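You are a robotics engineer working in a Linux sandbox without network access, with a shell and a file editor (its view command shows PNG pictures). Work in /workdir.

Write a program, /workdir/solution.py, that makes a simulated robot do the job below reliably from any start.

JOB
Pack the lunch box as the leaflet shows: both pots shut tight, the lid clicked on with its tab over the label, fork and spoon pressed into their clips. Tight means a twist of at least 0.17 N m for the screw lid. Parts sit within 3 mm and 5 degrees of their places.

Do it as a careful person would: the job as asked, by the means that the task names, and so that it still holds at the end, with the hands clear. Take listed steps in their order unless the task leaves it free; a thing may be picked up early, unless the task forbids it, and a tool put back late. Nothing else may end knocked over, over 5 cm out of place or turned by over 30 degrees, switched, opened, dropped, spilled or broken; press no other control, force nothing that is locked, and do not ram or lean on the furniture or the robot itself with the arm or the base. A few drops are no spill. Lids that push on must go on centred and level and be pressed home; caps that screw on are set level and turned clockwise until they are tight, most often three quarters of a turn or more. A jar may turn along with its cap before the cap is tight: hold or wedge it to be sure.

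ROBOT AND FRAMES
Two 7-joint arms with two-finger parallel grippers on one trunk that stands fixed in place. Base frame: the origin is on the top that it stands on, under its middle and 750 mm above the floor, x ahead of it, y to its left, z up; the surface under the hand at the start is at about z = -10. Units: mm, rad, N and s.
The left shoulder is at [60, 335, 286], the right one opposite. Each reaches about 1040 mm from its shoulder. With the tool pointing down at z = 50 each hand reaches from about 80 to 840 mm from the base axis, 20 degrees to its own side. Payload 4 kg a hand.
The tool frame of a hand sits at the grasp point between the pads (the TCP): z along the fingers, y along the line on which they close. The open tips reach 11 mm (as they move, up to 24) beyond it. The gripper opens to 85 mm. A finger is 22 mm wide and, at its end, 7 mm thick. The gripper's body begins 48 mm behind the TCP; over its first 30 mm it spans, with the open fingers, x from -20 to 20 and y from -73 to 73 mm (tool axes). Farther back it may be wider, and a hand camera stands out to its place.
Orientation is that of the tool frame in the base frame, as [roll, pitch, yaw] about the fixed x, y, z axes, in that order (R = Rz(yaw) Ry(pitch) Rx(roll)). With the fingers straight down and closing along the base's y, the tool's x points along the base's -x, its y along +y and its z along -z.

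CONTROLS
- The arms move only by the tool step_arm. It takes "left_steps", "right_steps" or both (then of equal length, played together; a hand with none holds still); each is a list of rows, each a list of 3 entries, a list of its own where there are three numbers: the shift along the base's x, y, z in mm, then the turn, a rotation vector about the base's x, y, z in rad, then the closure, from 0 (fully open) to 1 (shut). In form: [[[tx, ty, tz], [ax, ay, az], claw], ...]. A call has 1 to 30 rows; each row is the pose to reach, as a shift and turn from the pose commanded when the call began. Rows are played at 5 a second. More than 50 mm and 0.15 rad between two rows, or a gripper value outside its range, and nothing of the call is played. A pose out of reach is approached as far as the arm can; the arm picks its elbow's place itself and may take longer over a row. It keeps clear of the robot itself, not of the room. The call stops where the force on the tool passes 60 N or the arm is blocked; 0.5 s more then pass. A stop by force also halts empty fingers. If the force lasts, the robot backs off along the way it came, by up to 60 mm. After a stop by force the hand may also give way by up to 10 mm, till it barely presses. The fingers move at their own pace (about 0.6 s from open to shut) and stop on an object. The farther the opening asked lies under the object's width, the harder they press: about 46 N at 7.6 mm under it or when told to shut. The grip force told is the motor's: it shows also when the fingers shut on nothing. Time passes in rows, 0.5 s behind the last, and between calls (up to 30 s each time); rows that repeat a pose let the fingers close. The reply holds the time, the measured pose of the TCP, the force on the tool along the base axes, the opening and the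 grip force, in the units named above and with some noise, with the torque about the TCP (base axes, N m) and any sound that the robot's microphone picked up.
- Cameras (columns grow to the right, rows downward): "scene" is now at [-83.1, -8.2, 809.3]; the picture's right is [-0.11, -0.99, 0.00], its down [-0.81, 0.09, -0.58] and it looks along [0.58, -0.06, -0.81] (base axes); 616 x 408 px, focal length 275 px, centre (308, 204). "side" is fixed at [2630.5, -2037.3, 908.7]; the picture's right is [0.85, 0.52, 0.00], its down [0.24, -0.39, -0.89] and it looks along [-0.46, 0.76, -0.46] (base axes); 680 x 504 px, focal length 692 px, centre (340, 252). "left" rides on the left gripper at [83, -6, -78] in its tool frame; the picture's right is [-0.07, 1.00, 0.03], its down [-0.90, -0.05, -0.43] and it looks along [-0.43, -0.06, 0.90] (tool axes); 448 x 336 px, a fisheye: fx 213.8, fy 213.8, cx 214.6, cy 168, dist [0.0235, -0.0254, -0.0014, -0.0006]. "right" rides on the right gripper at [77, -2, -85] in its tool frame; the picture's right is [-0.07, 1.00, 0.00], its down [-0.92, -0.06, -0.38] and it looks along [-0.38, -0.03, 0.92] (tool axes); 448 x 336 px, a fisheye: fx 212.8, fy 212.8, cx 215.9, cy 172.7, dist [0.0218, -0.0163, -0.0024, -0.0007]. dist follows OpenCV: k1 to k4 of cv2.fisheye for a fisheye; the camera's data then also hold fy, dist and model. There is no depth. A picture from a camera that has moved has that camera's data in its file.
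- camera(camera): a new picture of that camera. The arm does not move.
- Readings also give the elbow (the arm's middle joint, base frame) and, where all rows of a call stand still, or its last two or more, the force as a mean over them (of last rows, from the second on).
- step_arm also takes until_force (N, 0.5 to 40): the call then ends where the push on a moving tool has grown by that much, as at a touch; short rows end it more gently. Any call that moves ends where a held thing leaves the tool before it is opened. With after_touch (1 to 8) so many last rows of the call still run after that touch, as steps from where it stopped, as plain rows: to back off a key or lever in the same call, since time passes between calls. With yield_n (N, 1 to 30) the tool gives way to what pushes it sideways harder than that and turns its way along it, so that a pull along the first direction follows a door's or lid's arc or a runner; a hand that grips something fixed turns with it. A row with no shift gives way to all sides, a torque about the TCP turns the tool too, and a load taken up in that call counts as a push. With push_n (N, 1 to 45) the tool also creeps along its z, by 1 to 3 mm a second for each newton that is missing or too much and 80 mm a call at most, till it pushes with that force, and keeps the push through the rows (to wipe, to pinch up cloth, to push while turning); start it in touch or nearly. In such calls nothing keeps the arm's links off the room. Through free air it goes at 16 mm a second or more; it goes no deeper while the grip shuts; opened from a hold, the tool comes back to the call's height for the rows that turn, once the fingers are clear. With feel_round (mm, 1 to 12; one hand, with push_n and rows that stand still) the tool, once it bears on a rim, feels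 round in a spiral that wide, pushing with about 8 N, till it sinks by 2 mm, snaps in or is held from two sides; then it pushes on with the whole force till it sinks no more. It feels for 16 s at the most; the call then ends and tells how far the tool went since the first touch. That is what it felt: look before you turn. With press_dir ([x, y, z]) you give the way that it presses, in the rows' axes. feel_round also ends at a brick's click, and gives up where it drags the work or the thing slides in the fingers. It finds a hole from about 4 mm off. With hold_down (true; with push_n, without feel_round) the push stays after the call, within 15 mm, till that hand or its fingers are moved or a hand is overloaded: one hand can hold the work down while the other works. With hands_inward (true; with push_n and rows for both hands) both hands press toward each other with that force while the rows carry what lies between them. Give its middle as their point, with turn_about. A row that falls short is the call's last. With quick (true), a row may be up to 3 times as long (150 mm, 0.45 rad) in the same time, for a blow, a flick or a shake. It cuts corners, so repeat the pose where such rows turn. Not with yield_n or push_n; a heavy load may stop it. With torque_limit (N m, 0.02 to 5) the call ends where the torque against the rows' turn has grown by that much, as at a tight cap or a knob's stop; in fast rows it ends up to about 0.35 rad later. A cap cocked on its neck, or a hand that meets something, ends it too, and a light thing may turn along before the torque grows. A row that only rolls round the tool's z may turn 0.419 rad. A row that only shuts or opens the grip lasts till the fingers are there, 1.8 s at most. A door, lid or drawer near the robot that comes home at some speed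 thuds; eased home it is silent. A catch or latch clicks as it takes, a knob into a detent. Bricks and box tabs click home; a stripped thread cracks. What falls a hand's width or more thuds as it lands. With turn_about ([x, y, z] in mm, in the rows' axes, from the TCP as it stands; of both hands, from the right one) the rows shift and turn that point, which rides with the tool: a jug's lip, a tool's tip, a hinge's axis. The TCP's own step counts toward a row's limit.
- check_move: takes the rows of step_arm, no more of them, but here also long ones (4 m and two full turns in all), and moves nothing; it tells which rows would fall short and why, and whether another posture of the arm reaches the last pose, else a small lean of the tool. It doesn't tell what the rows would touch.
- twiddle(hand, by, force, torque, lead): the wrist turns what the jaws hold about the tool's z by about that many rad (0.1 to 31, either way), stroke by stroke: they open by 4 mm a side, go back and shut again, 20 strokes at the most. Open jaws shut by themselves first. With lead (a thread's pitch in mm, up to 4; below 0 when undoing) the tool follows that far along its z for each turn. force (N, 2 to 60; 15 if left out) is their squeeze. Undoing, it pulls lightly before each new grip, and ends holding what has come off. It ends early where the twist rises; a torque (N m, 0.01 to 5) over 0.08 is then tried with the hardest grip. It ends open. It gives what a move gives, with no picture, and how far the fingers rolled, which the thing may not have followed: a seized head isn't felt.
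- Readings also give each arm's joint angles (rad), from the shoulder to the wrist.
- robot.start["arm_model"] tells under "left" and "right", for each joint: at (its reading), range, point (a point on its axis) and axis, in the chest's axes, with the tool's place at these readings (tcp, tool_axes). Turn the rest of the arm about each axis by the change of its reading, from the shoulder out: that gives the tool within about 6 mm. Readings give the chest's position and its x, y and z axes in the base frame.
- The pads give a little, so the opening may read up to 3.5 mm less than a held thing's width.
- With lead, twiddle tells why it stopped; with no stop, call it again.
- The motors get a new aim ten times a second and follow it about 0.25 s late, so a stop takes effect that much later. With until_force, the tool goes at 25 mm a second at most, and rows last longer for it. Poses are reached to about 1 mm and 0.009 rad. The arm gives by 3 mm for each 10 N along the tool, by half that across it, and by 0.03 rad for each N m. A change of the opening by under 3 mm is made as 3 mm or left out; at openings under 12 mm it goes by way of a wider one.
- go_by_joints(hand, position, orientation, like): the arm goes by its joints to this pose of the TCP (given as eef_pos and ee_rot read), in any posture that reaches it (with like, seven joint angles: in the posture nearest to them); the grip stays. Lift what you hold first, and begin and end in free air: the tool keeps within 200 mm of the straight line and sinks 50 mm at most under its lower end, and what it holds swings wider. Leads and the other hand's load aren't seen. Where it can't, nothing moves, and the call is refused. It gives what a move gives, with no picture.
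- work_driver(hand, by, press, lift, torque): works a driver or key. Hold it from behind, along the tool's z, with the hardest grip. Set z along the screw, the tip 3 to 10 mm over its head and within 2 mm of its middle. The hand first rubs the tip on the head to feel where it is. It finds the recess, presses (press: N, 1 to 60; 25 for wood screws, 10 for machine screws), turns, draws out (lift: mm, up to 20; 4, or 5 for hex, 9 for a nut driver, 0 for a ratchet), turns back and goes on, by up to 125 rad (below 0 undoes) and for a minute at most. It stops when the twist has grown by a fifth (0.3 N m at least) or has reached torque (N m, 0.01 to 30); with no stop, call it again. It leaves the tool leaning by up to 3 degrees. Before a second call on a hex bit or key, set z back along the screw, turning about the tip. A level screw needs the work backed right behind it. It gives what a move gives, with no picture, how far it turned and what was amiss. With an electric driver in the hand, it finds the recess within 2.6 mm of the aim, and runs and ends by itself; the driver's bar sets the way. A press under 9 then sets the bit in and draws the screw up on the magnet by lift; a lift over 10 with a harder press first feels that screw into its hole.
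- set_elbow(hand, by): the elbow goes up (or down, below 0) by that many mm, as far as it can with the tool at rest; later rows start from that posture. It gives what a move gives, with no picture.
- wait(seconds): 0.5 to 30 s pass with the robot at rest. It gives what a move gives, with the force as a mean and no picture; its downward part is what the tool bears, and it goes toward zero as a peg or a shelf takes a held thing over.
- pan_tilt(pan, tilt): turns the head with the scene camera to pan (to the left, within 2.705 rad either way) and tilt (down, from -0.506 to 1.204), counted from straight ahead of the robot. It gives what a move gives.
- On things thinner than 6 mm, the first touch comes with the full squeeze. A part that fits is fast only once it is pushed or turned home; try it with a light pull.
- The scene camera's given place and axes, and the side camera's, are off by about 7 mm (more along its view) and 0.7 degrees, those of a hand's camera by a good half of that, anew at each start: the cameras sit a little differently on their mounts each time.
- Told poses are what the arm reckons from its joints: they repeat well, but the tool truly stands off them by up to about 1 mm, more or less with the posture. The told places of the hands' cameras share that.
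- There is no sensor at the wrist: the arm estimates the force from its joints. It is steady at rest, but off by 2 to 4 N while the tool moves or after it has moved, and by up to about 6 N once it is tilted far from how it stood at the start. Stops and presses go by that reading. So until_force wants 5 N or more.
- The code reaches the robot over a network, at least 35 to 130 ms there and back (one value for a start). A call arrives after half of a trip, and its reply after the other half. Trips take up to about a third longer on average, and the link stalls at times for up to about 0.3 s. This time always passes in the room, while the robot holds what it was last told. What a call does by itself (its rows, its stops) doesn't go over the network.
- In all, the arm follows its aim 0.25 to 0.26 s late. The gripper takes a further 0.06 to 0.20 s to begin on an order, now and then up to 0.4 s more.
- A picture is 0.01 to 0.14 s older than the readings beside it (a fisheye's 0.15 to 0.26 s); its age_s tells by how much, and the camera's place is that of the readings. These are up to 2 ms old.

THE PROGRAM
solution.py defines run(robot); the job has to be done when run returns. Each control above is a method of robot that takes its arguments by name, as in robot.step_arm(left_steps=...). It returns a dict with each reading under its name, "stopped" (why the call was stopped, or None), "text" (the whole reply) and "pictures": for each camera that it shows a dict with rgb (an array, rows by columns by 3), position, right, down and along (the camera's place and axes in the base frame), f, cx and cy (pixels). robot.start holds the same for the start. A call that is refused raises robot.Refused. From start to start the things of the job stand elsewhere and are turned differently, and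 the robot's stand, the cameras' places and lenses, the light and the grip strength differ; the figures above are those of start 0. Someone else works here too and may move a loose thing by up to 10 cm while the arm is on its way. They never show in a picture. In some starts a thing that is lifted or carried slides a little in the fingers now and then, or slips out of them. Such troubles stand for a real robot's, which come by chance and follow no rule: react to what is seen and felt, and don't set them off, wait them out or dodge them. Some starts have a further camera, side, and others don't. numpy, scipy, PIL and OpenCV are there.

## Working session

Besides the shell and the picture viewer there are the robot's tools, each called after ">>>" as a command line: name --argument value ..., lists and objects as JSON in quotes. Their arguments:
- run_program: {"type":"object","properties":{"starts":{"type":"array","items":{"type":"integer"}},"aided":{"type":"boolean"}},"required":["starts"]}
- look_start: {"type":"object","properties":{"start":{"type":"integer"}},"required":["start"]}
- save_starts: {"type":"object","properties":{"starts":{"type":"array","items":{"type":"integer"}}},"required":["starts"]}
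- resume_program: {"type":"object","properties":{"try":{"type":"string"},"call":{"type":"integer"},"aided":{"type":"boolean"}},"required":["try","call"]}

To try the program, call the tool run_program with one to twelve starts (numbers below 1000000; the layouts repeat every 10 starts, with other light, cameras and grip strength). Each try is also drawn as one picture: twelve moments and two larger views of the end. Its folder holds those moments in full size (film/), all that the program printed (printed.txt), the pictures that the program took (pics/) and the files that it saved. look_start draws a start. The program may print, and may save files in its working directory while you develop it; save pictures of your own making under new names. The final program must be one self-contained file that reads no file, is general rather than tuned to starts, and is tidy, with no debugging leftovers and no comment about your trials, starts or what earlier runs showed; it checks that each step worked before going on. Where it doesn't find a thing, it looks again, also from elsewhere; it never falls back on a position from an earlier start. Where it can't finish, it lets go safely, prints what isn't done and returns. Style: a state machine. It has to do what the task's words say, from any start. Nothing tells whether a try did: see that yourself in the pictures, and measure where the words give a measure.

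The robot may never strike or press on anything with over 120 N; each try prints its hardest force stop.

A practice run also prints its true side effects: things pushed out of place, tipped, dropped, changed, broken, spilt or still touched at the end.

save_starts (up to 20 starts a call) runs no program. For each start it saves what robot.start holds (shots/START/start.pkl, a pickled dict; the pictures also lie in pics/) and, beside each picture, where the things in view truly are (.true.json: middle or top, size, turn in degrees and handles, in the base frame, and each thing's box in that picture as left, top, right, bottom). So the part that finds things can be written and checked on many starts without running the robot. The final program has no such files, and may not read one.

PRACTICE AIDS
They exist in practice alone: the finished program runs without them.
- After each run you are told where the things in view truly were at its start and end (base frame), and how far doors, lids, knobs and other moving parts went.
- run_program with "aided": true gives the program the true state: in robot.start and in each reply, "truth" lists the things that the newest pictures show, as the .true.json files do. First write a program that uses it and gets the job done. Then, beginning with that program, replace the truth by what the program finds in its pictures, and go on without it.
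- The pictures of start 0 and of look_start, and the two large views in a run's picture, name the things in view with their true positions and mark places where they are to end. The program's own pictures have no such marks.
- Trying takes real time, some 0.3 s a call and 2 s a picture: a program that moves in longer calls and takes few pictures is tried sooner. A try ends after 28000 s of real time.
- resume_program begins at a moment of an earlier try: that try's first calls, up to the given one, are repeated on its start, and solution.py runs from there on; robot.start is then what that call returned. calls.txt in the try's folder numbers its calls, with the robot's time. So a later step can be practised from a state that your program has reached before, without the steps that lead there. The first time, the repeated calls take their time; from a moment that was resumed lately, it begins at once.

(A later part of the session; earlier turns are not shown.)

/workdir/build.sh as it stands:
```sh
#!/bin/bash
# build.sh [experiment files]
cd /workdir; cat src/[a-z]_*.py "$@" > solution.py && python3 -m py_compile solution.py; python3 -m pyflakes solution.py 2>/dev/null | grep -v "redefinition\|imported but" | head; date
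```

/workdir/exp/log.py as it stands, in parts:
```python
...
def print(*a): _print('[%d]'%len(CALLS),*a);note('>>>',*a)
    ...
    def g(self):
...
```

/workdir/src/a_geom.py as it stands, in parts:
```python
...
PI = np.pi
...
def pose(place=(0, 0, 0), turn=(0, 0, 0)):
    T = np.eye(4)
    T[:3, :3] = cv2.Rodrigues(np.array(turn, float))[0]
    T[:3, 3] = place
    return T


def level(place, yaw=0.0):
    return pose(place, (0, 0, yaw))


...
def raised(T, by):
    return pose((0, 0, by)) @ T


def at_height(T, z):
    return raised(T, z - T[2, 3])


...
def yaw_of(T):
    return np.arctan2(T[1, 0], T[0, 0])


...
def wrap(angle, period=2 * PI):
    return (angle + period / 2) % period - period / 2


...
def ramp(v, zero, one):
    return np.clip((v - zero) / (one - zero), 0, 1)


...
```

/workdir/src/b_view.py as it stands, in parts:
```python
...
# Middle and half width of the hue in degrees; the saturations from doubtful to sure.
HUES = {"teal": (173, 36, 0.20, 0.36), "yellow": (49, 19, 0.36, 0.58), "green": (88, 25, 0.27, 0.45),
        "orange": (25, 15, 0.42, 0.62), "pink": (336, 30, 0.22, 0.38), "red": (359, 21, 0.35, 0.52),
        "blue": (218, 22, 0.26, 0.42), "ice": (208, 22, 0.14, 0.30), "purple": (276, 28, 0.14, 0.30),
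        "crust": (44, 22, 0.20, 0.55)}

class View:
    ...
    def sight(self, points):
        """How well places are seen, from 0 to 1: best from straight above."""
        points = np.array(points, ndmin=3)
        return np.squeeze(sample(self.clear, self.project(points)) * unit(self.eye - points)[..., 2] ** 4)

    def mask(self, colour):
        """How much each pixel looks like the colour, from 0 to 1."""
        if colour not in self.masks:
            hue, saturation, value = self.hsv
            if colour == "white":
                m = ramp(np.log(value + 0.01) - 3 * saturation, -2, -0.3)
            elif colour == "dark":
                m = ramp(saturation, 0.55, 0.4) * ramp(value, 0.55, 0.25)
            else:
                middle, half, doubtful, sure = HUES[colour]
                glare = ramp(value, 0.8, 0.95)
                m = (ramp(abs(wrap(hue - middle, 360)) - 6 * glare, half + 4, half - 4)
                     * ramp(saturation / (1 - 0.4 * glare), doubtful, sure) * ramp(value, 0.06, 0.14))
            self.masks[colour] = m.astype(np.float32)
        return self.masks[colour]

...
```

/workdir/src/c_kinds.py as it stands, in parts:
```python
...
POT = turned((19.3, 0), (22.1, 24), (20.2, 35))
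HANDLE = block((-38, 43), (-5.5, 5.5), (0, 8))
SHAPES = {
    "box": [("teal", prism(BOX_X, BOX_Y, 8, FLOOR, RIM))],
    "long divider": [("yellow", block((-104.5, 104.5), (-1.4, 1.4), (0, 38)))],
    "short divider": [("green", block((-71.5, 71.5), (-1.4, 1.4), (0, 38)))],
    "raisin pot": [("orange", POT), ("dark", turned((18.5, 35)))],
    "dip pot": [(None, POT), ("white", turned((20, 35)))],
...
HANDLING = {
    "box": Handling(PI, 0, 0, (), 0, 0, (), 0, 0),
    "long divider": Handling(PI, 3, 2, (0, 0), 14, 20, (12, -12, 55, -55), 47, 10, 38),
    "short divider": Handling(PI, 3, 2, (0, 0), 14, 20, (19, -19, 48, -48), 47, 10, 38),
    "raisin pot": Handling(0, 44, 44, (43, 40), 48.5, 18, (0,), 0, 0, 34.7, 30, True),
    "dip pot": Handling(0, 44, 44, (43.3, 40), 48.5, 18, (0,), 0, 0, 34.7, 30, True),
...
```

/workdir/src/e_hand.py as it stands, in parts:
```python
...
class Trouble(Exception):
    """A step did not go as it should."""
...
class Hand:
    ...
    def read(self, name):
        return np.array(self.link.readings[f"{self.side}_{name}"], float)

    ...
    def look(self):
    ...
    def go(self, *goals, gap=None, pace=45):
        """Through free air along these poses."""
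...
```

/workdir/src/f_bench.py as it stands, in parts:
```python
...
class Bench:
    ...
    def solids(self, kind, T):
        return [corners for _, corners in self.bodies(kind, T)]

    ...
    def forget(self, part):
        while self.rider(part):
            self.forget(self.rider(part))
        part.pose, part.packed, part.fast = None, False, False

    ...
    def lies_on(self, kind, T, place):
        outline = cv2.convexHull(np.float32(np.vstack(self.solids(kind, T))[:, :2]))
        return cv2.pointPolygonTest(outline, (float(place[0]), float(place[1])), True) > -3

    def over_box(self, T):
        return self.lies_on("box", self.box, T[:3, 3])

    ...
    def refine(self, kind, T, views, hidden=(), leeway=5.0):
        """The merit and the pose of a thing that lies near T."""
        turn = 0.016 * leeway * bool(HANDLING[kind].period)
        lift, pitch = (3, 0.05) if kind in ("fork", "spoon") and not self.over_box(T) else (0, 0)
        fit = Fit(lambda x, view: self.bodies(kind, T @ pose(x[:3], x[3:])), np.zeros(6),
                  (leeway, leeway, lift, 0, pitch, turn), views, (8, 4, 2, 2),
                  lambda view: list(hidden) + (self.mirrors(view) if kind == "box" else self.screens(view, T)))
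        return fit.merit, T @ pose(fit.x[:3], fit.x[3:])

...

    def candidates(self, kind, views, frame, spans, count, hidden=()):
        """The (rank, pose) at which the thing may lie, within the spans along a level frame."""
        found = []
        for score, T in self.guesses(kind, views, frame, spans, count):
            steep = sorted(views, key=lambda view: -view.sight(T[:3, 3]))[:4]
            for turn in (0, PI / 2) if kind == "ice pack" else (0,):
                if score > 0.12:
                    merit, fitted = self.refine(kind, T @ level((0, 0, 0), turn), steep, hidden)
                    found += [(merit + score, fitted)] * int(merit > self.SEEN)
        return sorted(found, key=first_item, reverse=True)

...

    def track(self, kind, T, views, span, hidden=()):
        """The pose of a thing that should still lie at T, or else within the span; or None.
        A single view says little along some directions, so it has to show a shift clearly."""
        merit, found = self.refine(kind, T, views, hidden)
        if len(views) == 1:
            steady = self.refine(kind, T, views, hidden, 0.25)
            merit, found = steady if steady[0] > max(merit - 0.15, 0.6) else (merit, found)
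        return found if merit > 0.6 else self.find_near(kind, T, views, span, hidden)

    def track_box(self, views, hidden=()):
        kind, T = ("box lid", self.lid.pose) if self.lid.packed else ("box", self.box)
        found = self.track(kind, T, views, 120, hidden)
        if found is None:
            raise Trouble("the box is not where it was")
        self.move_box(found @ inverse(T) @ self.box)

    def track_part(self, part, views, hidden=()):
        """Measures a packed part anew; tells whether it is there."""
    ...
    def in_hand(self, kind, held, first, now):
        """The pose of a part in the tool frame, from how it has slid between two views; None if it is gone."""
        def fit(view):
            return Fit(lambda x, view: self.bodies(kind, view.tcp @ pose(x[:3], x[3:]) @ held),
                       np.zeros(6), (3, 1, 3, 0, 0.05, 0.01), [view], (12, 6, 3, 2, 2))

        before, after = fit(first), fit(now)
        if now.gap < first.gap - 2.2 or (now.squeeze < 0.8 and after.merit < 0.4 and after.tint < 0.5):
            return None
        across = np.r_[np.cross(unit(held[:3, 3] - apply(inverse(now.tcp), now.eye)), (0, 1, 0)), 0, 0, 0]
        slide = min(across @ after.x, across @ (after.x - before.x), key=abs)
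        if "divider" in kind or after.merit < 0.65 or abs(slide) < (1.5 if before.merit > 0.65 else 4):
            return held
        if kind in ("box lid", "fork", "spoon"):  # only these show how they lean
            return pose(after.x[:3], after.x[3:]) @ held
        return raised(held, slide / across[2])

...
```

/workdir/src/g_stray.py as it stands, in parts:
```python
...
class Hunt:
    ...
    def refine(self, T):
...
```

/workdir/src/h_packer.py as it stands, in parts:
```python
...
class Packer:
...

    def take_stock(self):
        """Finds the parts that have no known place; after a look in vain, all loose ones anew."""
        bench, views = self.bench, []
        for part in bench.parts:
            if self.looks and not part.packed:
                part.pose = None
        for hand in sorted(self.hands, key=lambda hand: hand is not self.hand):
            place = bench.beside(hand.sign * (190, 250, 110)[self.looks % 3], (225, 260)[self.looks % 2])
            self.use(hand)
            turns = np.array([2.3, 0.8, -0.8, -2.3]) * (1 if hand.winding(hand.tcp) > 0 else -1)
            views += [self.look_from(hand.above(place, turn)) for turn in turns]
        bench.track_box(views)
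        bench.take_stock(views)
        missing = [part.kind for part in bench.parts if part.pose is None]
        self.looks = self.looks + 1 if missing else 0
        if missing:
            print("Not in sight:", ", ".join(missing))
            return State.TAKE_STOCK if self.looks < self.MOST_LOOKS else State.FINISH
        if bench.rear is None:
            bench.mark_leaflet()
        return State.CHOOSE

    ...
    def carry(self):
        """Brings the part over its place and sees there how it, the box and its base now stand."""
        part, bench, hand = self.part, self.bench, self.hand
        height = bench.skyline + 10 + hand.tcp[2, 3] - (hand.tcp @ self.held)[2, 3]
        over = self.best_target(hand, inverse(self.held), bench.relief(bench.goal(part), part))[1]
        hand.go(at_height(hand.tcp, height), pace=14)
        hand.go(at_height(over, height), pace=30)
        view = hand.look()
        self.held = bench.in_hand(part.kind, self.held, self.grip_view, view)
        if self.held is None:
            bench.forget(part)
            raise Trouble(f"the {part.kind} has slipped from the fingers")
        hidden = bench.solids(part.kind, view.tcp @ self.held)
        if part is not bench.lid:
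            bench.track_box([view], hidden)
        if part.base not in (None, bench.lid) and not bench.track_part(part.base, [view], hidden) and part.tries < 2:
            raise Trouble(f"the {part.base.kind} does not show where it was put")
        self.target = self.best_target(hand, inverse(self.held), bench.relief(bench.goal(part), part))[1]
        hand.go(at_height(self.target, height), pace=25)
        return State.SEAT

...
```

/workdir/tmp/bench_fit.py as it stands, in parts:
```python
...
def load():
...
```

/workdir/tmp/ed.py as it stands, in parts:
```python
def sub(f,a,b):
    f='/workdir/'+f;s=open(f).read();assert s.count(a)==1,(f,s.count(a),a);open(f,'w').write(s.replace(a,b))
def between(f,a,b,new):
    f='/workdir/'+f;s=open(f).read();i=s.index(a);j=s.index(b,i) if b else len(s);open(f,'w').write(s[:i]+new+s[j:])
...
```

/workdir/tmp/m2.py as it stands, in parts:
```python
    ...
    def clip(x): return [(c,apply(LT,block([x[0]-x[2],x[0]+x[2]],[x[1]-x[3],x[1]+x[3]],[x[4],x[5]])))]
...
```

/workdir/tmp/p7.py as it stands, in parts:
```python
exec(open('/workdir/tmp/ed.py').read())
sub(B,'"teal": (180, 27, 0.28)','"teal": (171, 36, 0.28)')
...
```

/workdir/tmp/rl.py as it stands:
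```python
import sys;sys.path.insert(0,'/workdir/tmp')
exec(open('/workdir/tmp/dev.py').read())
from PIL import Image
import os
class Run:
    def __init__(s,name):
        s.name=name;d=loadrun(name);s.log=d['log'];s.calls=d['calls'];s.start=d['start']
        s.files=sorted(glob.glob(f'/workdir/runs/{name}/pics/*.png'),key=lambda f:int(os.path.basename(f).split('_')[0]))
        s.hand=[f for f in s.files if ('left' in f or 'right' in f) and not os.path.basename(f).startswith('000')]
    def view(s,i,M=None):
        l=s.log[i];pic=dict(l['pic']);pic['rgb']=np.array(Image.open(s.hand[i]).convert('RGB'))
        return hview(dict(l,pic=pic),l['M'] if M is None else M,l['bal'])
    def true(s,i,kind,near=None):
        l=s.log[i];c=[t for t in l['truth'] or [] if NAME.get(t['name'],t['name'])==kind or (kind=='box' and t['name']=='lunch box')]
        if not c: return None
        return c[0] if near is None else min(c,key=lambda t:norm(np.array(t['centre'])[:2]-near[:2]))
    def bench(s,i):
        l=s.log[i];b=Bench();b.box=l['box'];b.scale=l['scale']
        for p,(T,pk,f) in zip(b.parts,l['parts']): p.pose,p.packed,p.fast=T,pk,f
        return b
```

```bash
cd /workdir && cat > tmp/y3.py <<'E'
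exec(open('/workdir/tmp/dev.py').read())
D=pickle.load(open('/workdir/tmp/y1.pkl','rb'))
def old(A,med,H):
    h,s,v=A;mid,half,d,su=H;g=ramp(v,.8,.95)
    return ramp(abs(wrap(h-mid,360))-6*g,half+4,half-4)*ramp(s/(1-.4*g),d,su)*ramp(v,.06,.14)
def new(p,lo=1,hi=1.7):
    def f(A,med,H):
        h,s,v=A;mid,half,d,su=H;g=np.clip((v/med)**p,lo,hi)
        return ramp(abs(wrap(h-mid,360))-9*(g.clip(1,1.7)-1),half+4,half-4)*ramp(s*g,d,su)*ramp(v,.06,.14)
    return f
def ev(k,f,H):
    r=[]
    for name in sorted({d[0] for d in D}):
        S=[d for d in D if d[0]==name and d[2]==k]
        if S: w=[d[3] for d in S];r.append((np.average([f(d[4],d[6],H).mean()-f(d[5],d[6],H).mean() for d in S],weights=w),np.average([f(d[4],d[6],H).mean() for d in S],weights=w),name[9:]))
    r.sort();return ' '.join('%s:%.2f(%.2f)'%(n,c,i) for c,i,n in r[:3])+' med %.2f'%np.median([a[0] for a in r])
if __name__=='__main__':
  for k in ('quiche','fork','long divider'):
    c=SHAPES[k][0][0];H=HUES[c];print(k,'old',ev(k,old,H))
    for p,lo,hi in ((1,1,1.7),(2,1,2),(2,1,2.5),(2,.6,2.5)):
        for th in ((.2,.6),(.25,.75),(.3,.9)):
            print('  ',p,lo,hi,th,ev(k,new(p,lo,hi),H[:2]+th))
  for k in SHAPES:
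    c=SHAPES[k][0][0]
    if c in HUES and k!='box' and c not in('crust','yellow'): print(k,ev(k,old,HUES[c]),'|',ev(k,new(2,1,2),HUES[c]))
E
python3 tmp/y3.py
```

```text
quiche old 42:0.07(0.49) 35:0.37(0.39) 34:0.54(0.81) med 0.67
   1 1 1.7 (0.2, 0.6) 42:0.32(0.77) 35:0.56(0.58) 38:0.65(0.92) med 0.76
   1 1 1.7 (0.25, 0.75) 42:0.33(0.59) 35:0.40(0.41) 40:0.53(0.55) med 0.77
   1 1 1.7 (0.3, 0.9) 35:0.27(0.28) 42:0.28(0.42) 40:0.38(0.38) med 0.67
   2 1 2 (0.2, 0.6) 42:0.34(0.86) 8:0.61(1.00) 4:0.64(1.00) med 0.78
   2 1 2 (0.25, 0.75) 42:0.43(0.76) 35:0.56(0.57) 28:0.72(0.90) med 0.82
   2 1 2 (0.3, 0.9) 42:0.43(0.63) 35:0.43(0.44) 40:0.58(0.58) med 0.81
   2 1 2.5 (0.2, 0.6) 42:0.38(0.90) 8:0.61(1.00) 4:0.64(1.00) med 0.79
   2 1 2.5 (0.25, 0.75) 42:0.50(0.83) 35:0.66(0.67) 28:0.73(0.92) med 0.85
   2 1 2.5 (0.3, 0.9) 42:0.53(0.73) 35:0.55(0.56) 40:0.58(0.58) med 0.84
   2 0.6 2.5 (0.2, 0.6) 42:0.45(0.88) 8:0.63(0.99) 28:0.71(0.94) med 0.87
   2 0.6 2.5 (0.25, 0.75) 42:0.55(0.81) 35:0.65(0.66) 8:0.73(0.98) med 0.86
   2 0.6 2.5 (0.3, 0.9) 35:0.54(0.55) 42:0.56(0.71) 40:0.56(0.56) med 0.85
fork old 40:0.01(0.01) 43:0.78(0.78) 2:0.79(0.79) med 0.96
   1 1 1.7 (0.2, 0.6) 40:0.18(0.19) 3:0.66(1.00) 27:0.71(1.00) med 0.94
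   1 1 1.7 (0.25, 0.75) 40:0.08(0.08) 2:0.67(0.67) 3:0.82(0.99) med 0.95
   1 1 1.7 (0.3, 0.9) 40:0.03(0.03) 2:0.48(0.48) 5:0.71(0.71) med 0.92
   2 1 2 (0.2, 0.6) 40:0.31(0.31) 3:0.64(1.00) 27:0.65(1.00) med 0.92
   2 1 2 (0.25, 0.75) 40:0.17(0.17) 3:0.81(1.00) 27:0.81(1.00) med 0.96
   2 1 2 (0.3, 0.9) 40:0.08(0.08) 2:0.75(0.75) 5:0.88(0.88) med 0.95
   2 1 2.5 (0.2, 0.6) 40:0.31(0.31) 3:0.64(1.00) 27:0.65(1.00) med 0.92
   2 1 2.5 (0.25, 0.75) 40:0.17(0.17) 3:0.81(1.00) 27:0.81(1.00) med 0.96
   2 1 2.5 (0.3, 0.9) 40:0.08(0.08) 2:0.81(0.81) 27:0.90(0.99) med 0.95
   2 0.6 2.5 (0.2, 0.6) 40:0.30(0.31) 27:0.74(1.00) 3:0.80(1.00) med 0.96
   2 0.6 2.5 (0.25, 0.75) 40:0.16(0.16) 27:0.85(1.00) 8:0.90(1.00) med 0.97
   2 0.6 2.5 (0.3, 0.9) 40:0.08(0.08) 2:0.80(0.80) 43:0.89(0.89) med 0.95
long divider old 35:0.75(0.75) 3:0.75(0.96) 42:0.88(0.96) med 0.94
   1 1 1.7 (0.2, 0.6) 3:0.59(0.99) 42:0.66(0.99) 38:0.79(0.99) med 0.87
   1 1 1.7 (0.25, 0.75) 3:0.68(0.92) 6:0.75(0.77) 35:0.76(0.78) med 0.87
   1 1 1.7 (0.3, 0.9) 6:0.56(0.56) 36:0.59(0.60) 35:0.61(0.61) med 0.75
   2 1 2 (0.2, 0.6) 3:0.59(0.99) 42:0.66(0.99) 38:0.79(0.99) med 0.87
   2 1 2 (0.25, 0.75) 3:0.70(0.94) 6:0.77(0.79) 42:0.79(0.97) med 0.88
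   2 1 2 (0.3, 0.9) 6:0.58(0.58) 35:0.66(0.67) 3:0.66(0.80) med 0.79
   2 1 2.5 (0.2, 0.6) 3:0.59(0.99) 42:0.66(0.99) 38:0.79(0.99) med 0.87
   2 1 2.5 (0.25, 0.75) 3:0.70(0.94) 6:0.77(0.79) 42:0.80(0.97) med 0.88
   2 1 2.5 (0.3, 0.9) 6:0.58(0.58) 3:0.66(0.80) 36:0.67(0.68) med 0.79
   2 0.6 2.5 (0.2, 0.6) 6:0.55(0.55) 35:0.67(0.69) 43:0.69(0.69) med 0.75
   2 0.6 2.5 (0.25, 0.75) 6:0.36(0.36) 9:0.48(0.48) 33:0.49(0.49) med 0.62
   2 0.6 2.5 (0.3, 0.9) 6:0.23(0.23) 9:0.32(0.32) 33:0.34(0.34) med 0.50
short divider 43:0.87(0.87) 2:0.93(0.93) 28:0.93(0.93) med 0.98 | 36:0.96(0.96) 6:0.96(0.97) 26:0.97(0.97) med 0.99
raisin pot 42:0.20(0.20) 21:0.21(0.21) 35:0.21(0.22) med 0.33 | 42:0.22(0.22) 8:0.23(0.45) 24:0.24(0.25) med 0.34
screw lid 42:0.90(0.90) 26:0.91(0.91) 35:0.95(0.95) med 0.99 | 8:0.94(1.00) 33:0.99(0.99) 26:0.99(0.99) med 1.00
snap lid 27:0.98(0.98) 11:0.99(0.99) 33:0.99(0.99) med 1.00 | 33:0.99(0.99) 27:0.99(0.99) 11:0.99(0.99) med 1.00
baking cup 35:0.97(0.97) 33:0.98(0.98) 27:0.98(0.98) med 0.99 | 25:0.99(1.00) 33:1.00(1.00) 5:1.00(1.00) med 1.00
clementine 33:0.72(0.78) 35:0.73(0.73) 5:0.82(0.82) med 0.95 | 8:0.61(0.99) 33:0.62(0.93) 32:0.72(1.00) med 0.98
ice pack 7:0.98(0.98) 27:0.98(0.98) 5:0.98(0.98) med 1.00 | 27:0.98(0.98) 7:0.98(0.98) 30:0.99(0.99) med 1.00
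box lid 40:0.91(0.91) 21:0.91(0.91) 33:0.91(0.91) med 0.92 | 28:0.91(0.91) 33:0.91(0.91) 31:0.92(0.92) med 0.92
spoon 27:0.95(0.95) 31:0.96(0.96) 43:0.98(0.98) med 1.00 | 27:0.96(0.96) 31:0.96(0.97) 43:0.98(0.98) med 1.00
```

```bash
cd /workdir && cat > tmp/e.py <<'E'
exec(open('/workdir/tmp/ed.py').read())
sub(B,'"yellow": (49, 19, 0.36, 0.58)','"yellow": (50, 19, 0.20, 0.65)')
sub(B,'"orange": (25, 15, 0.42, 0.62)','"orange": (25, 15, 0.42, 0.70)')
sub(B,'"crust": (44, 22, 0.20, 0.55)','"crust": (44, 22, 0.25, 0.75)')
between(B,'                glare = ramp(value, 0.8, 0.95)','            self.masks[colour] =','''                glare = np.clip(value / np.median(value[self.clear > 0]), 1, 1.6)  # pales a colour
                m = (ramp(abs(wrap(hue - middle, 360)) - 9 * (glare - 1), half + 4, half - 4)
                     * ramp(saturation * glare ** 2, doubtful, sure) * ramp(value, 0.06, 0.14))
''')
between(F,'    def candidates(','    def track(self','''    def candidates(self, kind, views, guesses, hidden=()):
        """The (rank, pose) of those guesses at which a fit sees the thing, best first."""
        found = []
        for score, T in guesses:
            steep = sorted(views, key=lambda view: -view.sight(T[:3, 3]))[:4]
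            for turn in (0, PI / 2) if kind == "ice pack" else (0,):
                if score > 0.12:
                    merit, fitted = self.refine(kind, T @ level((0, 0, 0), turn), steep, hidden)
                    found += [(merit + score, fitted)] * int(merit > self.SEEN)
        return sorted(found, key=first_item, reverse=True)

    def find_near(self, kind, T, views, span, hidden=()):
        """The pose of a thing within the span about T, turned as little as may be; or None."""
        period = HANDLING[kind].period
        guesses = self.guesses(kind, views, level(T[:3, 3], yaw_of(T)), (span, span), 2)
        for _, found in self.candidates(kind, views, guesses, hidden):
            turn = yaw_of(found) - yaw_of(T)
            return found @ level((0, 0, 0), (wrap(turn, period) if period else 0) - turn)
        return None

''')
s=open(F).read();s=s[:s.index('    def take_stock(')]+'''    def is_taken(self, T):
        return self.over_box(T) or any(self.lies_on(part.kind, part.pose, T[:3, 3])
                                       for part in self.parts if part.pose is not None)

    def take_stock(self, views):
        """Gives each part that has no place the best candidate that is not something else."""
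        for count in (3, 20):
            found = []
            for kind in sorted({part.kind for part in self.parts if part.pose is None}):
                guesses = self.guesses(kind, views, raised(self.box, 6 * (kind in CUTLERY)), (470, 260), count)
                guesses = [(score, T) for score, T in guesses if not self.is_taken(T)][:6]
                found += [(rank, kind, T) for rank, T in self.candidates(kind, views, guesses)]
            for _, kind, T in sorted(found, key=first_item, reverse=True):
                part = next((part for part in self.parts if part.kind == kind and part.pose is None), None)
                if part and not self.is_taken(T):
                    part.pose = T
'''
open(F,'w').write(s)
sub(F,'if kind in ("fork", "spoon") and not','if kind in CUTLERY and not')
sub(F,'if kind in ("box lid", "fork", "spoon"):','if kind in ("box lid", *CUTLERY):')
sub(C,'HANDLE = block','CUTLERY = ("fork", "spoon")\nHANDLE = block')
between(G,'        hand.go(at_height(hand.tcp, height), pace=14)','        self.target = self.best_target','''        hand.go(at_height(hand.tcp, height), pace=14)
        for back in (0,) if part.base in (None, bench.lid) else (40, 0):  # from right above, it hides its base
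            hand.go(at_height(over, height) @ pose((-back, 0, 0)), pace=30)
            view = hand.look()
            self.held = bench.in_hand(part.kind, self.held, self.grip_view, view)
            if self.held is None:
                bench.forget(part)
                raise Trouble(f"the {part.kind} has slipped from the fingers")
            hidden = bench.solids(part.kind, view.tcp @ self.held)
            if part is not bench.lid:
                bench.track_box([view], hidden)
            if back and not bench.track_part(part.base, [view], hidden) and part.tries < 2:
                raise Trouble(f"the {part.base.kind} does not show where it was put")
''')
E
cat tmp/ed.py; python3 tmp/e.py; echo "020_start0 017_start11 020_start3 016_start6 019_start1 019_start2 019_start4 019_start5 020_start7 019_start8 019_start9 022_start21 022_start22 022_start23 022_start24 022_start25 022_start26 022_start27 022_start28 023_start30 023_start31 023_start32 023_start33 023_start34 024_start35 024_start36 024_start37 024_start38 025_start40 025_start41 025_start42 025_start43" > tmp/runs.txt; time python3 tmp/reg.py stock 0,1 $(cat tmp/runs.txt)
```

```text
def sub(f,a,b):
    f='/workdir/'+f;s=open(f).read();assert s.count(a)==1,(f,s.count(a),a);open(f,'w').write(s.replace(a,b))
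def between(f,a,b,new):
    f='/workdir/'+f;s=open(f).read();i=s.index(a);j=s.index(b,i) if b else len(s);open(f,'w').write(s[:i]+new+s[j:])
A,B,C,E,F,G='src/a_geom.py','src/b_view.py','src/c_kinds.py','src/e_hand.py','src/f_bench.py','src/h_packer.py';S='src/g_stray.py'
baking cup     | st m 0.91 0.99 e 0.8 1.8 lead 1.61
box lid        | st m 0.94 0.96 e 0.9 2.0 lead 1.46
clementine     | st m 0.86 0.97 e 1.1 3.1 lead 0.62
dip pot        | st m 0.72 0.82 e 1.0 2.1 lead 1.31
fork           | st m 0.63 0.91 e 1.0 2.2 lead 0.99
ice pack       | st m 0.72 0.81 e 1.0 1.5 lead 1.27
long divider   | st m 0.75 0.85 e 1.0 2.2 lead 0.45
quiche         | st m 0.67 0.91 e 1.0 2.1 lead 0.93
raisin pot     | st m 0.69 0.76 e 1.1 2.8 lead 1.07
screw lid      | st m 0.87 0.98 e 0.9 2.2 lead 1.60
short divider  | st m 0.76 0.88 e 0.9 2.3 lead 1.45
snap lid       | st m 0.86 0.94 e 0.8 1.8 lead 1.64
spoon          | st m 0.88 0.96 e 1.1 2.3 lead 1.61

real	7m27.332s
user	14m30.247s
sys	0m2.508s
```

```bash
cd /workdir && time python3 tmp/reg.py close 0,1 $(cat tmp/runs.txt)
```

```text
baking cup     | ch m 0.80 0.89 e 0.7 1.4 | gr m 0.21 0.29 e 2.6 6.2 | lo m 0.65 0.99 e 0.7 1.6
baking cup*    | ch m 0.26 0.48 e 0.9 1.9
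box lid        | ch m 0.85 0.90 e 0.7 2.0 | gr m 0.78 0.85 e 1.1 1.7 | lo m 0.89 0.94 e 0.8 1.3
clementine     | ch m 0.85 0.89 e 1.0 1.7 | gr m 0.44 0.54 e 0.6 2.2 | lo m 0.85 0.95 e 0.8 1.5
dip pot        | ch m 0.65 0.79 e 0.8 1.6 | gr m 0.68 0.76 e 0.7 1.4 | lo m 0.71 0.87 e 0.7 2.3
fork           | ch m 0.71 0.74 e 0.8 1.9 | gr m 0.66 0.90 e 0.8 1.9 | lo m 0.84 0.93 e 0.7 1.8
ice pack       | ch m 0.88 0.90 e 0.7 1.4 | gr m 0.00 0.51 e 1.0 73.8 | lo m 0.74 0.80 e 0.6 1.2
long divider   | ch m 0.62 0.90 e 0.8 1.6 | gr m 0.88 0.91 e 1.0 3.4 | lo m 0.69 0.80 e 0.8 4.4
quiche         | ch m 0.47 0.69 e 1.0 3.0 | gr m 0.00 0.46 e 1.3 98.3 | lo m 0.48 0.88 e 0.8 2.6
raisin pot     | ch m 0.66 0.74 e 0.9 1.9 | gr m 0.51 0.66 e 0.6 1.3 | lo m 0.58 0.79 e 0.6 1.3
screw lid      | ch m 0.62 0.70 e 0.9 2.4 | gr m 0.59 0.74 e 0.6 1.4 | lo m 0.83 0.92 e 0.9 1.7
short divider  | ch m 0.65 0.72 e 2.4 5.7 | gr m 0.62 0.79 e 0.8 3.0 | lo m 0.76 0.84 e 0.8 5.7
snap lid       | ch m 0.52 0.68 e 1.0 2.1 | gr m 0.48 0.62 e 0.7 1.4 | lo m 0.71 0.77 e 0.7 1.6
spoon          | ch m 0.65 0.67 e 0.9 2.1 | gr m 0.91 0.93 e 1.1 3.7 | lo m 0.90 0.92 e 1.1 2.1
016_6:425/0 grasp baking cup 0.41 1.5; 016_6:505/0 grasp baking cup 0.38 3.9; 016_6:586/0 check quiche 0.47 2.5; 016_6:656/0 grasp quiche 0.56 3.5; 016_6:677/0 check quiche 0.55 2.8; 016_6:505/1 grasp baking cup 0.40 3.9; 016_6:656/1 grasp quiche 0.59 3.6; 016_6:677/1 check quiche 0.53 3.0; 019_2:479/0 grasp baking cup 0.42 3.0; 019_2:535/0 grasp baking cup 0.40 3.4; 019_2:730/0 grasp clementine 0.46 0.3; 019_2:479/1 grasp baking cup 0.44 2.9; 019_2:535/1 grasp baking cup 0.39 3.4; 019_4:502/0 grasp baking cup 0.41 3.6; 019_4:538/0 grasp baking cup 0.35 4.3; 019_4:604/0 grasp quiche 0.55 2.9; 019_4:502/1 grasp baking cup 0.42 3.6; 019_4:538/1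 grasp baking cup 0.37 4.3; 019_4:604/1 grasp quiche 0.61 2.9; 019_8:493/0 grasp baking cup 0.29 1.7; 019_8:529/0 grasp baking cup 0.23 2.0; 019_8:571/0 grasp baking cup 0.29 3.1; 019_8:657/0 grasp quiche 0.45 1.2; 019_8:493/1 grasp baking cup 0.21 1.7; 019_8:529/1 grasp baking cup 0.23 2.0; 019_8:571/1 grasp baking cup 0.28 2.6; 019_8:657/1 grasp quiche 0.44 1.3; 019_9:465/0 grasp baking cup 0.41 4.4; 019_9:500/0 grasp baking cup 0.44 0.9; 019_9:553/0 grasp quiche 0.00 98.3; 019_9:465/1 grasp baking cup 0.43 4.2; 019_9:553/1 grasp quiche 0.00 98.3; 022_21:599/0 grasp baking cup 0.29 3.7; 022_21:970/0 grasp spoon 0.91 3.7; 022_21:599/1 grasp baking cup 0.34 2.7; 022_21:783/1 grasp quiche 0.47 0.8; 022_21:970/1 grasp spoon 0.93 3.3; 022_22:507/0 grasp baking cup 0.47 2.4; 022_22:507/1 grasp baking cup 0.47 2.4; 022_23:637/0 grasp baking cup 0.34 3.6; 022_23:673/0 grasp baking cup 0.37 4.3; 022_23:637/1 grasp baking cup 0.36 3.7; 022_23:673/1 grasp baking cup 0.37 4.0; 022_24:547/0 grasp baking cup 0.36 4.4; 022_24:547/1 grasp baking cup 0.44 4.4; 022_25:486/0 grasp baking cup 0.31 4.4; 022_25:486/1 grasp baking cup 0.38 1.6; 022_26:498/0 grasp baking cup 0.47 1.7; 022_26:606/1 grasp quiche 0.59 2.8; 022_27:471/0 grasp baking cup 0.36 4.0; 022_27:506/0 grasp baking cup 0.46 1.0; 022_27:471/1 grasp baking cup 0.41 3.9; 022_27:506/1 grasp baking cup 0.41 1.0; 022_27:650/1 grasp clementine 0.44 1.3; 022_27:669/1 check baking cup* 0.26 0.9; 022_27:702/1 check baking cup* 0.36 1.5; 022_27:702/1 check baking cup* 0.34 0.8; 022_27:737/1 check baking cup* 0.32 1.2; 022_27:737/1 check baking cup* 0.35 0.4; 022_28:432/0 grasp snap lid 0.48 0.9; 022_28:491/0 grasp baking cup 0.39 2.9; 022_28:526/0 grasp baking cup 0.41 1.3; 022_28:491/1 grasp baking cup 0.37 2.8; 022_28:636/1 grasp quiche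 0.39 1.9; 022_28:767/1 check baking cup* 0.
real	1m24.863s
user	2m39.746s
sys	0m2.635s
```

```bash
cd /workdir && ./build.sh exp/log.py
```

```text
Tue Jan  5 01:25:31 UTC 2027
```

>>> run_program --starts '[40,42,44,45]' --aided true

```text
start 40: the program ran to its end; ended at 1276 s after 867 calls; force stops 0; side effects: none; picture: runs/026_start40/film.png
truly, at the start (base frame, mm): long divider middle [362.0, -115.0, 21.0], turned -71.0 degrees; short divider middle [607.0, -219.0, 21.0], turned 76.0 degrees; short divider middle [596.0, -10.0, 21.0], turned -85.0 degrees; dip pot middle [364.0, 30.0, 19.0], turned 94.0 degrees; raisin pot middle [422.0, 194.0, 19.0], turned -100.0 degrees; baking cup middle [517.0, 42.0, 13.0], turned 94.0 degrees; mini quiche middle [580.0, 109.0, 15.0], turned -102.0 degrees; baking cup middle [511.0, 125.0, 13.0], turned 94.0 degrees; mini quiche middle [368.0, 103.0, 15.0], turned -149.0 degrees; clementine middle [483.0, 206.0, 21.0], turned 29.0 degrees; ice pack middle [349.0, 205.0, 14.0], turned -12.0 degrees; snap lid middle [422.0, 49.0, 7.0], turned -153.0 degrees; screw lid middle [438.0, 110.0, 7.0], turned 60.0 degrees; lunch box lid middle [460.0, -374.0, 16.0], turned -86.0 degrees; lunch fork middle [574.0, -383.0, 13.0], turned -76.0 degrees; lunch spoon middle [628.0, -373.0, 13.0], turned 94.0 degrees
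truly, at the end (base frame, mm): long divider middle [485.0, -131.0, 24.0], turned -87.0 degrees; short divider middle [483.0, -97.0, 24.0], turned 3.0 degrees; short divider middle [487.0, -166.0, 24.0], turned -177.0 degrees; dip pot middle [452.0, -203.0, 23.0], turned 93.0 degrees; raisin pot middle [525.0, -199.0, 23.0], turned -45.0 degrees; baking cup middle [449.0, -133.0, 16.0], turned 106.0 degrees; mini quiche middle [522.0, -129.0, 21.0], turned -87.0 degrees; baking cup middle [522.0, -129.0, 16.0], turned 103.0 degrees; mini quiche middle [449.0, -133.0, 21.0], turned -149.0 degrees; clementine middle [445.0, -63.0, 25.0], turned -91.0 degrees; ice pack middle [517.0, -58.0, 18.0], turned 93.0 degrees; snap lid middle [452.0, -203.0, 38.0], turned -123.0 degrees; screw lid middle [525.0, -199.0, 38.0], turned -103.0 degrees; lunch box lid middle [489.0, -131.0, 60.0], turned 93.0 degrees; lunch fork middle [529.0, -130.0, 65.0], turned 93.0 degrees; lunch spoon middle [442.0, -136.0, 65.0], turned 93.0 degrees
[867] The lunch box is packed.

start 42: the program ran to its end; ended at 85 s after 48 calls; force stops 0; side effects: none; picture: runs/026_start42/film.png
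truly, at the start (base frame, mm): long divider middle [94.0, 1375.0, 24.0], turned -71.0 degrees; short divider middle [356.0, 1302.0, 24.0], turned 114.0 degrees; short divider middle [341.0, 1479.0, 24.0], turned 118.0 degrees; dip pot middle [66.0, 1616.0, 22.0], turned -144.0 degrees; raisin pot middle [74.0, 1541.0, 22.0], turned -65.0 degrees; baking cup middle [256.0, 1552.0, 15.0], turned 95.0 degrees; mini quiche middle [329.0, 1630.0, 17.0], turned 3.0 degrees; baking cup middle [247.0, 1640.0, 15.0], turned 95.0 degrees; mini quiche middle [63.0, 1695.0, 17.0], turned -106.0 degrees; clementine middle [217.0, 1745.0, 24.0], turned -159.0 degrees; ice pack middle [148.0, 1730.0, 17.0], turned -60.0 degrees; snap lid middle [158.0, 1530.0, 10.0], turned 89.0 degrees; screw lid middle [155.0, 1618.0, 10.0], turned 136.0 degrees; lunch box lid middle [208.0, 1108.0, 19.0], turned -75.0 degrees; lunch fork middle [331.0, 1113.0, 16.0], turned 95.0 degrees; lunch spoon middle [365.0, 1120.0, 15.0], turned 88.0 degrees
truly, at the end (base frame, mm): long divider middle [94.0, 1375.0, 24.0], turned -71.0 degrees; short divider middle [356.0, 1302.0, 24.0], turned 114.0 degrees; short divider middle [341.0, 1479.0, 24.0], turned 118.0 degrees; dip pot middle [66.0, 1616.0, 22.0], turned -144.0 degrees; raisin pot middle [74.0, 1541.0, 22.0], turned -65.0 degrees; baking cup middle [256.0, 1552.0, 15.0], turned 95.0 degrees; mini quiche middle [329.0, 1630.0, 17.0], turned 3.0 degrees; baking cup middle [247.0, 1640.0, 15.0], turned 95.0 degrees; mini quiche middle [63.0, 1695.0, 17.0], turned -106.0 degrees; clementine middle [217.0, 1745.0, 24.0], turned -159.0 degrees; ice pack middle [148.0, 1730.0, 17.0], turned -60.0 degrees; snap lid middle [158.0, 1530.0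, 10.0], turned 89.0 degrees; screw lid middle [155.0, 1618.0, 10.0], turned 136.0 degrees; lunch box lid middle [208.0, 1108.0, 19.0], turned -75.0 degrees; lunch fork middle [331.0, 1113.0, 16.0], turned 95.0 degrees; lunch spoon middle [365.0, 1120.0, 15.0], turned 88.0 degrees
[8] FIND_BOX: the box is not in sight
[16] FIND_BOX: the box is not in sight
[24] FIND_BOX: the box is not in sight
[32] FIND_BOX: the box is not in sight
[40] FIND_BOX: the box is not in sight
[48] FIND_BOX: the box is not in sight
[48] Not done: long divider, short divider, short divider, raisin pot, dip pot, screw lid, snap lid, baking cup, baking cup, quiche, quiche, ice pack, clementine, box lid, fork, spoon

start 44: the program ran to its end; ended at 1322 s after 873 calls; force stops 0; side effects: none; picture: runs/026_start44/film.png
truly, at the start (base frame, mm): long divider middle [338.0, -110.0, 23.0], turned -79.0 degrees; short divider middle [590.0, -157.0, 23.0], turned 66.0 degrees; short divider middle [577.0, 19.0, 23.0], turned 78.0 degrees; dip pot middle [302.0, 222.0, 21.0], turned -1.0 degrees; raisin pot middle [316.0, 160.0, 21.0], turned 21.0 degrees; baking cup middle [491.0, 91.0, 14.0], turned 98.0 degrees; mini quiche middle [409.0, 247.0, 16.0], turned 137.0 degrees; baking cup middle [480.0, 175.0, 14.0], turned 98.0 degrees; mini quiche middle [469.0, 259.0, 16.0], turned 179.0 degrees; clementine middle [327.0, 92.0, 23.0], turned -62.0 degrees; ice pack middle [553.0, 169.0, 16.0], turned -121.0 degrees; snap lid middle [407.0, 176.0, 9.0], turned -25.0 degrees; screw lid middle [425.0, 71.0, 9.0], turned 131.0 degrees; lunch box lid middle [453.0, -332.0, 18.0], turned -87.0 degrees; lunch fork middle [572.0, -330.0, 15.0], turned -89.0 degrees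; lunch spoon middle [629.0, -323.0, 15.0], turned 98.0 degrees
truly, at the end (base frame, mm): long divider middle [470.0, -84.0, 27.0], turned -82.0 degrees; short divider middle [465.0, -49.0, 27.0], turned 8.0 degrees; short divider middle [474.0, -119.0, 27.0], turned 8.0 degrees; dip pot middle [441.0, -160.0, 25.0], turned -16.0 degrees; raisin pot middle [516.0, -150.0, 25.0], turned -129.0 degrees; baking cup middle [433.0, -89.0, 18.0], turned 108.0 degrees; mini quiche middle [506.0, -80.0, 23.0], turned -133.0 degrees; baking cup middle [507.0, -80.0, 18.0], turned 78.0 degrees; mini quiche middle [435.0, -90.0, 23.0], turned 148.0 degrees; clementine middle [424.0, -18.0, 27.0], turned -63.0 degrees; ice pack middle [497.0, -8.0, 20.0], turned 97.0 degrees; snap lid middle [441.0, -160.0, 40.0], turned -25.0 degrees; screw lid middle [516.0, -150.0, 40.0], turned -106.0 degrees; lunch box lid middle [474.0, -83.0, 62.0], turned 98.0 degrees; lunch fork middle [514.0, -79.0, 68.0], turned 98.0 degrees; lunch spoon middle [426.0, -92.0, 68.0], turned 98.0 degrees
[873] The lunch box is packed.

start 45: the program ran to its end; ended at 1359 s after 873 calls; force stops 0; side effects: none; picture: runs/026_start45/film.png
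truly, at the start (base frame, mm): long divider middle [327.0, -14.0, 25.0], turned -82.0 degrees; short divider middle [582.0, -90.0, 25.0], turned -59.0 degrees; short divider middle [570.0, 102.0, 25.0], turned -78.0 degrees; dip pot middle [424.0, 354.0, 23.0], turned 171.0 degrees; raisin pot middle [363.0, 317.0, 23.0], turned 3.0 degrees; baking cup middle [468.0, 180.0, 16.0], turned 98.0 degrees; mini quiche middle [300.0, 311.0, 18.0], turned 127.0 degrees; baking cup middle [456.0, 264.0, 16.0], turned 98.0 degrees; mini quiche middle [312.0, 137.0, 18.0], turned -159.0 degrees; clementine middle [308.0, 227.0, 25.0], turned -172.0 degrees; ice pack middle [529.0, 264.0, 18.0], turned 5.0 degrees; snap lid middle [382.0, 243.0, 11.0], turned 167.0 degrees; screw lid middle [403.0, 163.0, 11.0], turned -8.0 degrees; lunch box lid middle [439.0, -279.0, 20.0], turned -80.0 degrees; lunch fork middle [568.0, -249.0, 16.0], turned -70.0 degrees; lunch spoon middle [605.0, -246.0, 17.0], turned 102.0 degrees
truly, at the end (base frame, mm): long divider middle [446.0, 2.0, 29.0], turned -83.0 degrees; short divider middle [451.0, -34.0, 29.0], turned 7.0 degrees; short divider middle [442.0, 37.0, 29.0], turned 7.0 degrees; dip pot middle [419.0, -75.0, 27.0], turned 35.0 degrees; raisin pot middle [492.0, -65.0, 27.0], turned 6.0 degrees; baking cup middle [409.0, -2.0, 20.0], turned 87.0 degrees; mini quiche middle [483.0, 7.0, 25.0], turned -158.0 degrees; baking cup middle [483.0, 6.0, 20.0], turned 63.0 degrees; mini quiche middle [409.0, -2.0, 25.0], turned 126.0 degrees; clementine middle [400.0, 68.0, 29.0], turned 172.0 degrees; ice pack middle [474.0, 78.0, 22.0], turned -82.0 degrees; snap lid middle [419.0, -75.0, 42.0], turned 61.0 degrees; screw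 lid middle [492.0, -65.0, 42.0], turned -144.0 degrees; lunch box lid middle [451.0, 2.0, 64.0], turned 97.0 degrees; lunch fork middle [491.0, 6.0, 70.0], turned 97.0 degrees; lunch spoon middle [403.0, -6.0, 70.0], turned 97.0 degrees
[873] The lunch box is packed.
```

View /workdir/runs/026_start42/film.png

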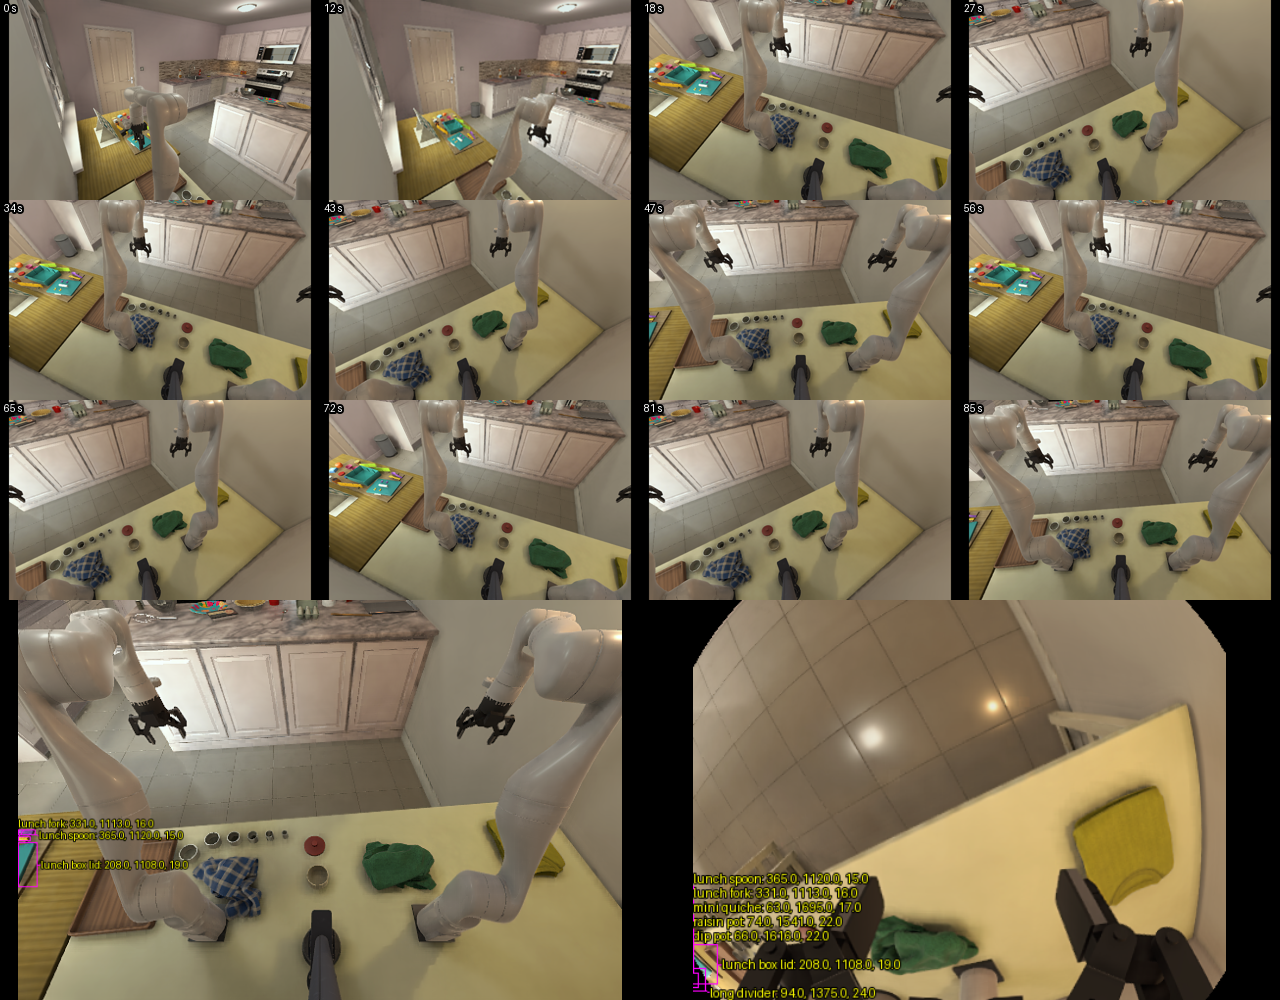

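```bash
cd /workdir; ls runs/026_start42 runs/026_start42/pics | head -30; head -12 runs/026_start42/calls.txt; cat runs/026_start42/trace.txt | head; for r in 025 026; do cat runs/${r}_start42/pics/000_scene.json | head -c 500; echo; done
```

```text
runs/026_start42:
calls.txt
film
film.png
log.pkl
pics
printed.txt
solution.py
trace.txt

runs/026_start42/pics:
000_left.json
000_left.png
000_right.json
000_right.png
000_scene.json
000_scene.png
000_side.json
000_side.png
006_scene.json
006_scene.png
008_scene.json
008_scene.png
010_scene.json
010_scene.png
014_scene.json
014_scene.png
016_scene.json
016_scene.png
018_scene.json
1 5.5 s go_by_joints
2 12.4 s go_by_joints
3 14.2 s pan_tilt
4 14.3 s camera
5 17.9 s pan_tilt
6 18.0 s camera
7 21.8 s pan_tilt
8 21.8 s camera
9 24.8 s go_by_joints
10 25.6 s go_by_joints
11 26.7 s pan_tilt
12 26.8 s camera
   8   21.8 >>> FIND_BOX: the box is not in sight
   8   21.8 recover left 
  16   34.2 >>> FIND_BOX: the box is not in sight
  16   34.2 recover left 
  24   47.1 >>> FIND_BOX: the box is not in sight
  24   47.1 recover left 
  32   59.7 >>> FIND_BOX: the box is not in sight
  32   59.7 recover left 
  40   72.1 >>> FIND_BOX: the box is not in sight
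  40   72.1 recover left 
{"position": [-83.5, -28.8, 814.9], "right": [-0.3514, -0.9362, 0.0], "down": [-0.7225, 0.2712, -0.6359], "along": [0.5954, -0.2235, -0.7717], "f": 256.9, "cx": 308.0, "cy": 204.0, "age_s": 0.11}
{"position": [-111.2, 88.1, 863.9], "right": [0.8751, -0.484, 0.0], "down": [-0.169, -0.3056, -0.937], "along": [0.4535, 0.82, -0.3493], "f": 256.9, "cx": 308.0, "cy": 204.0, "age_s": 0.114}
```

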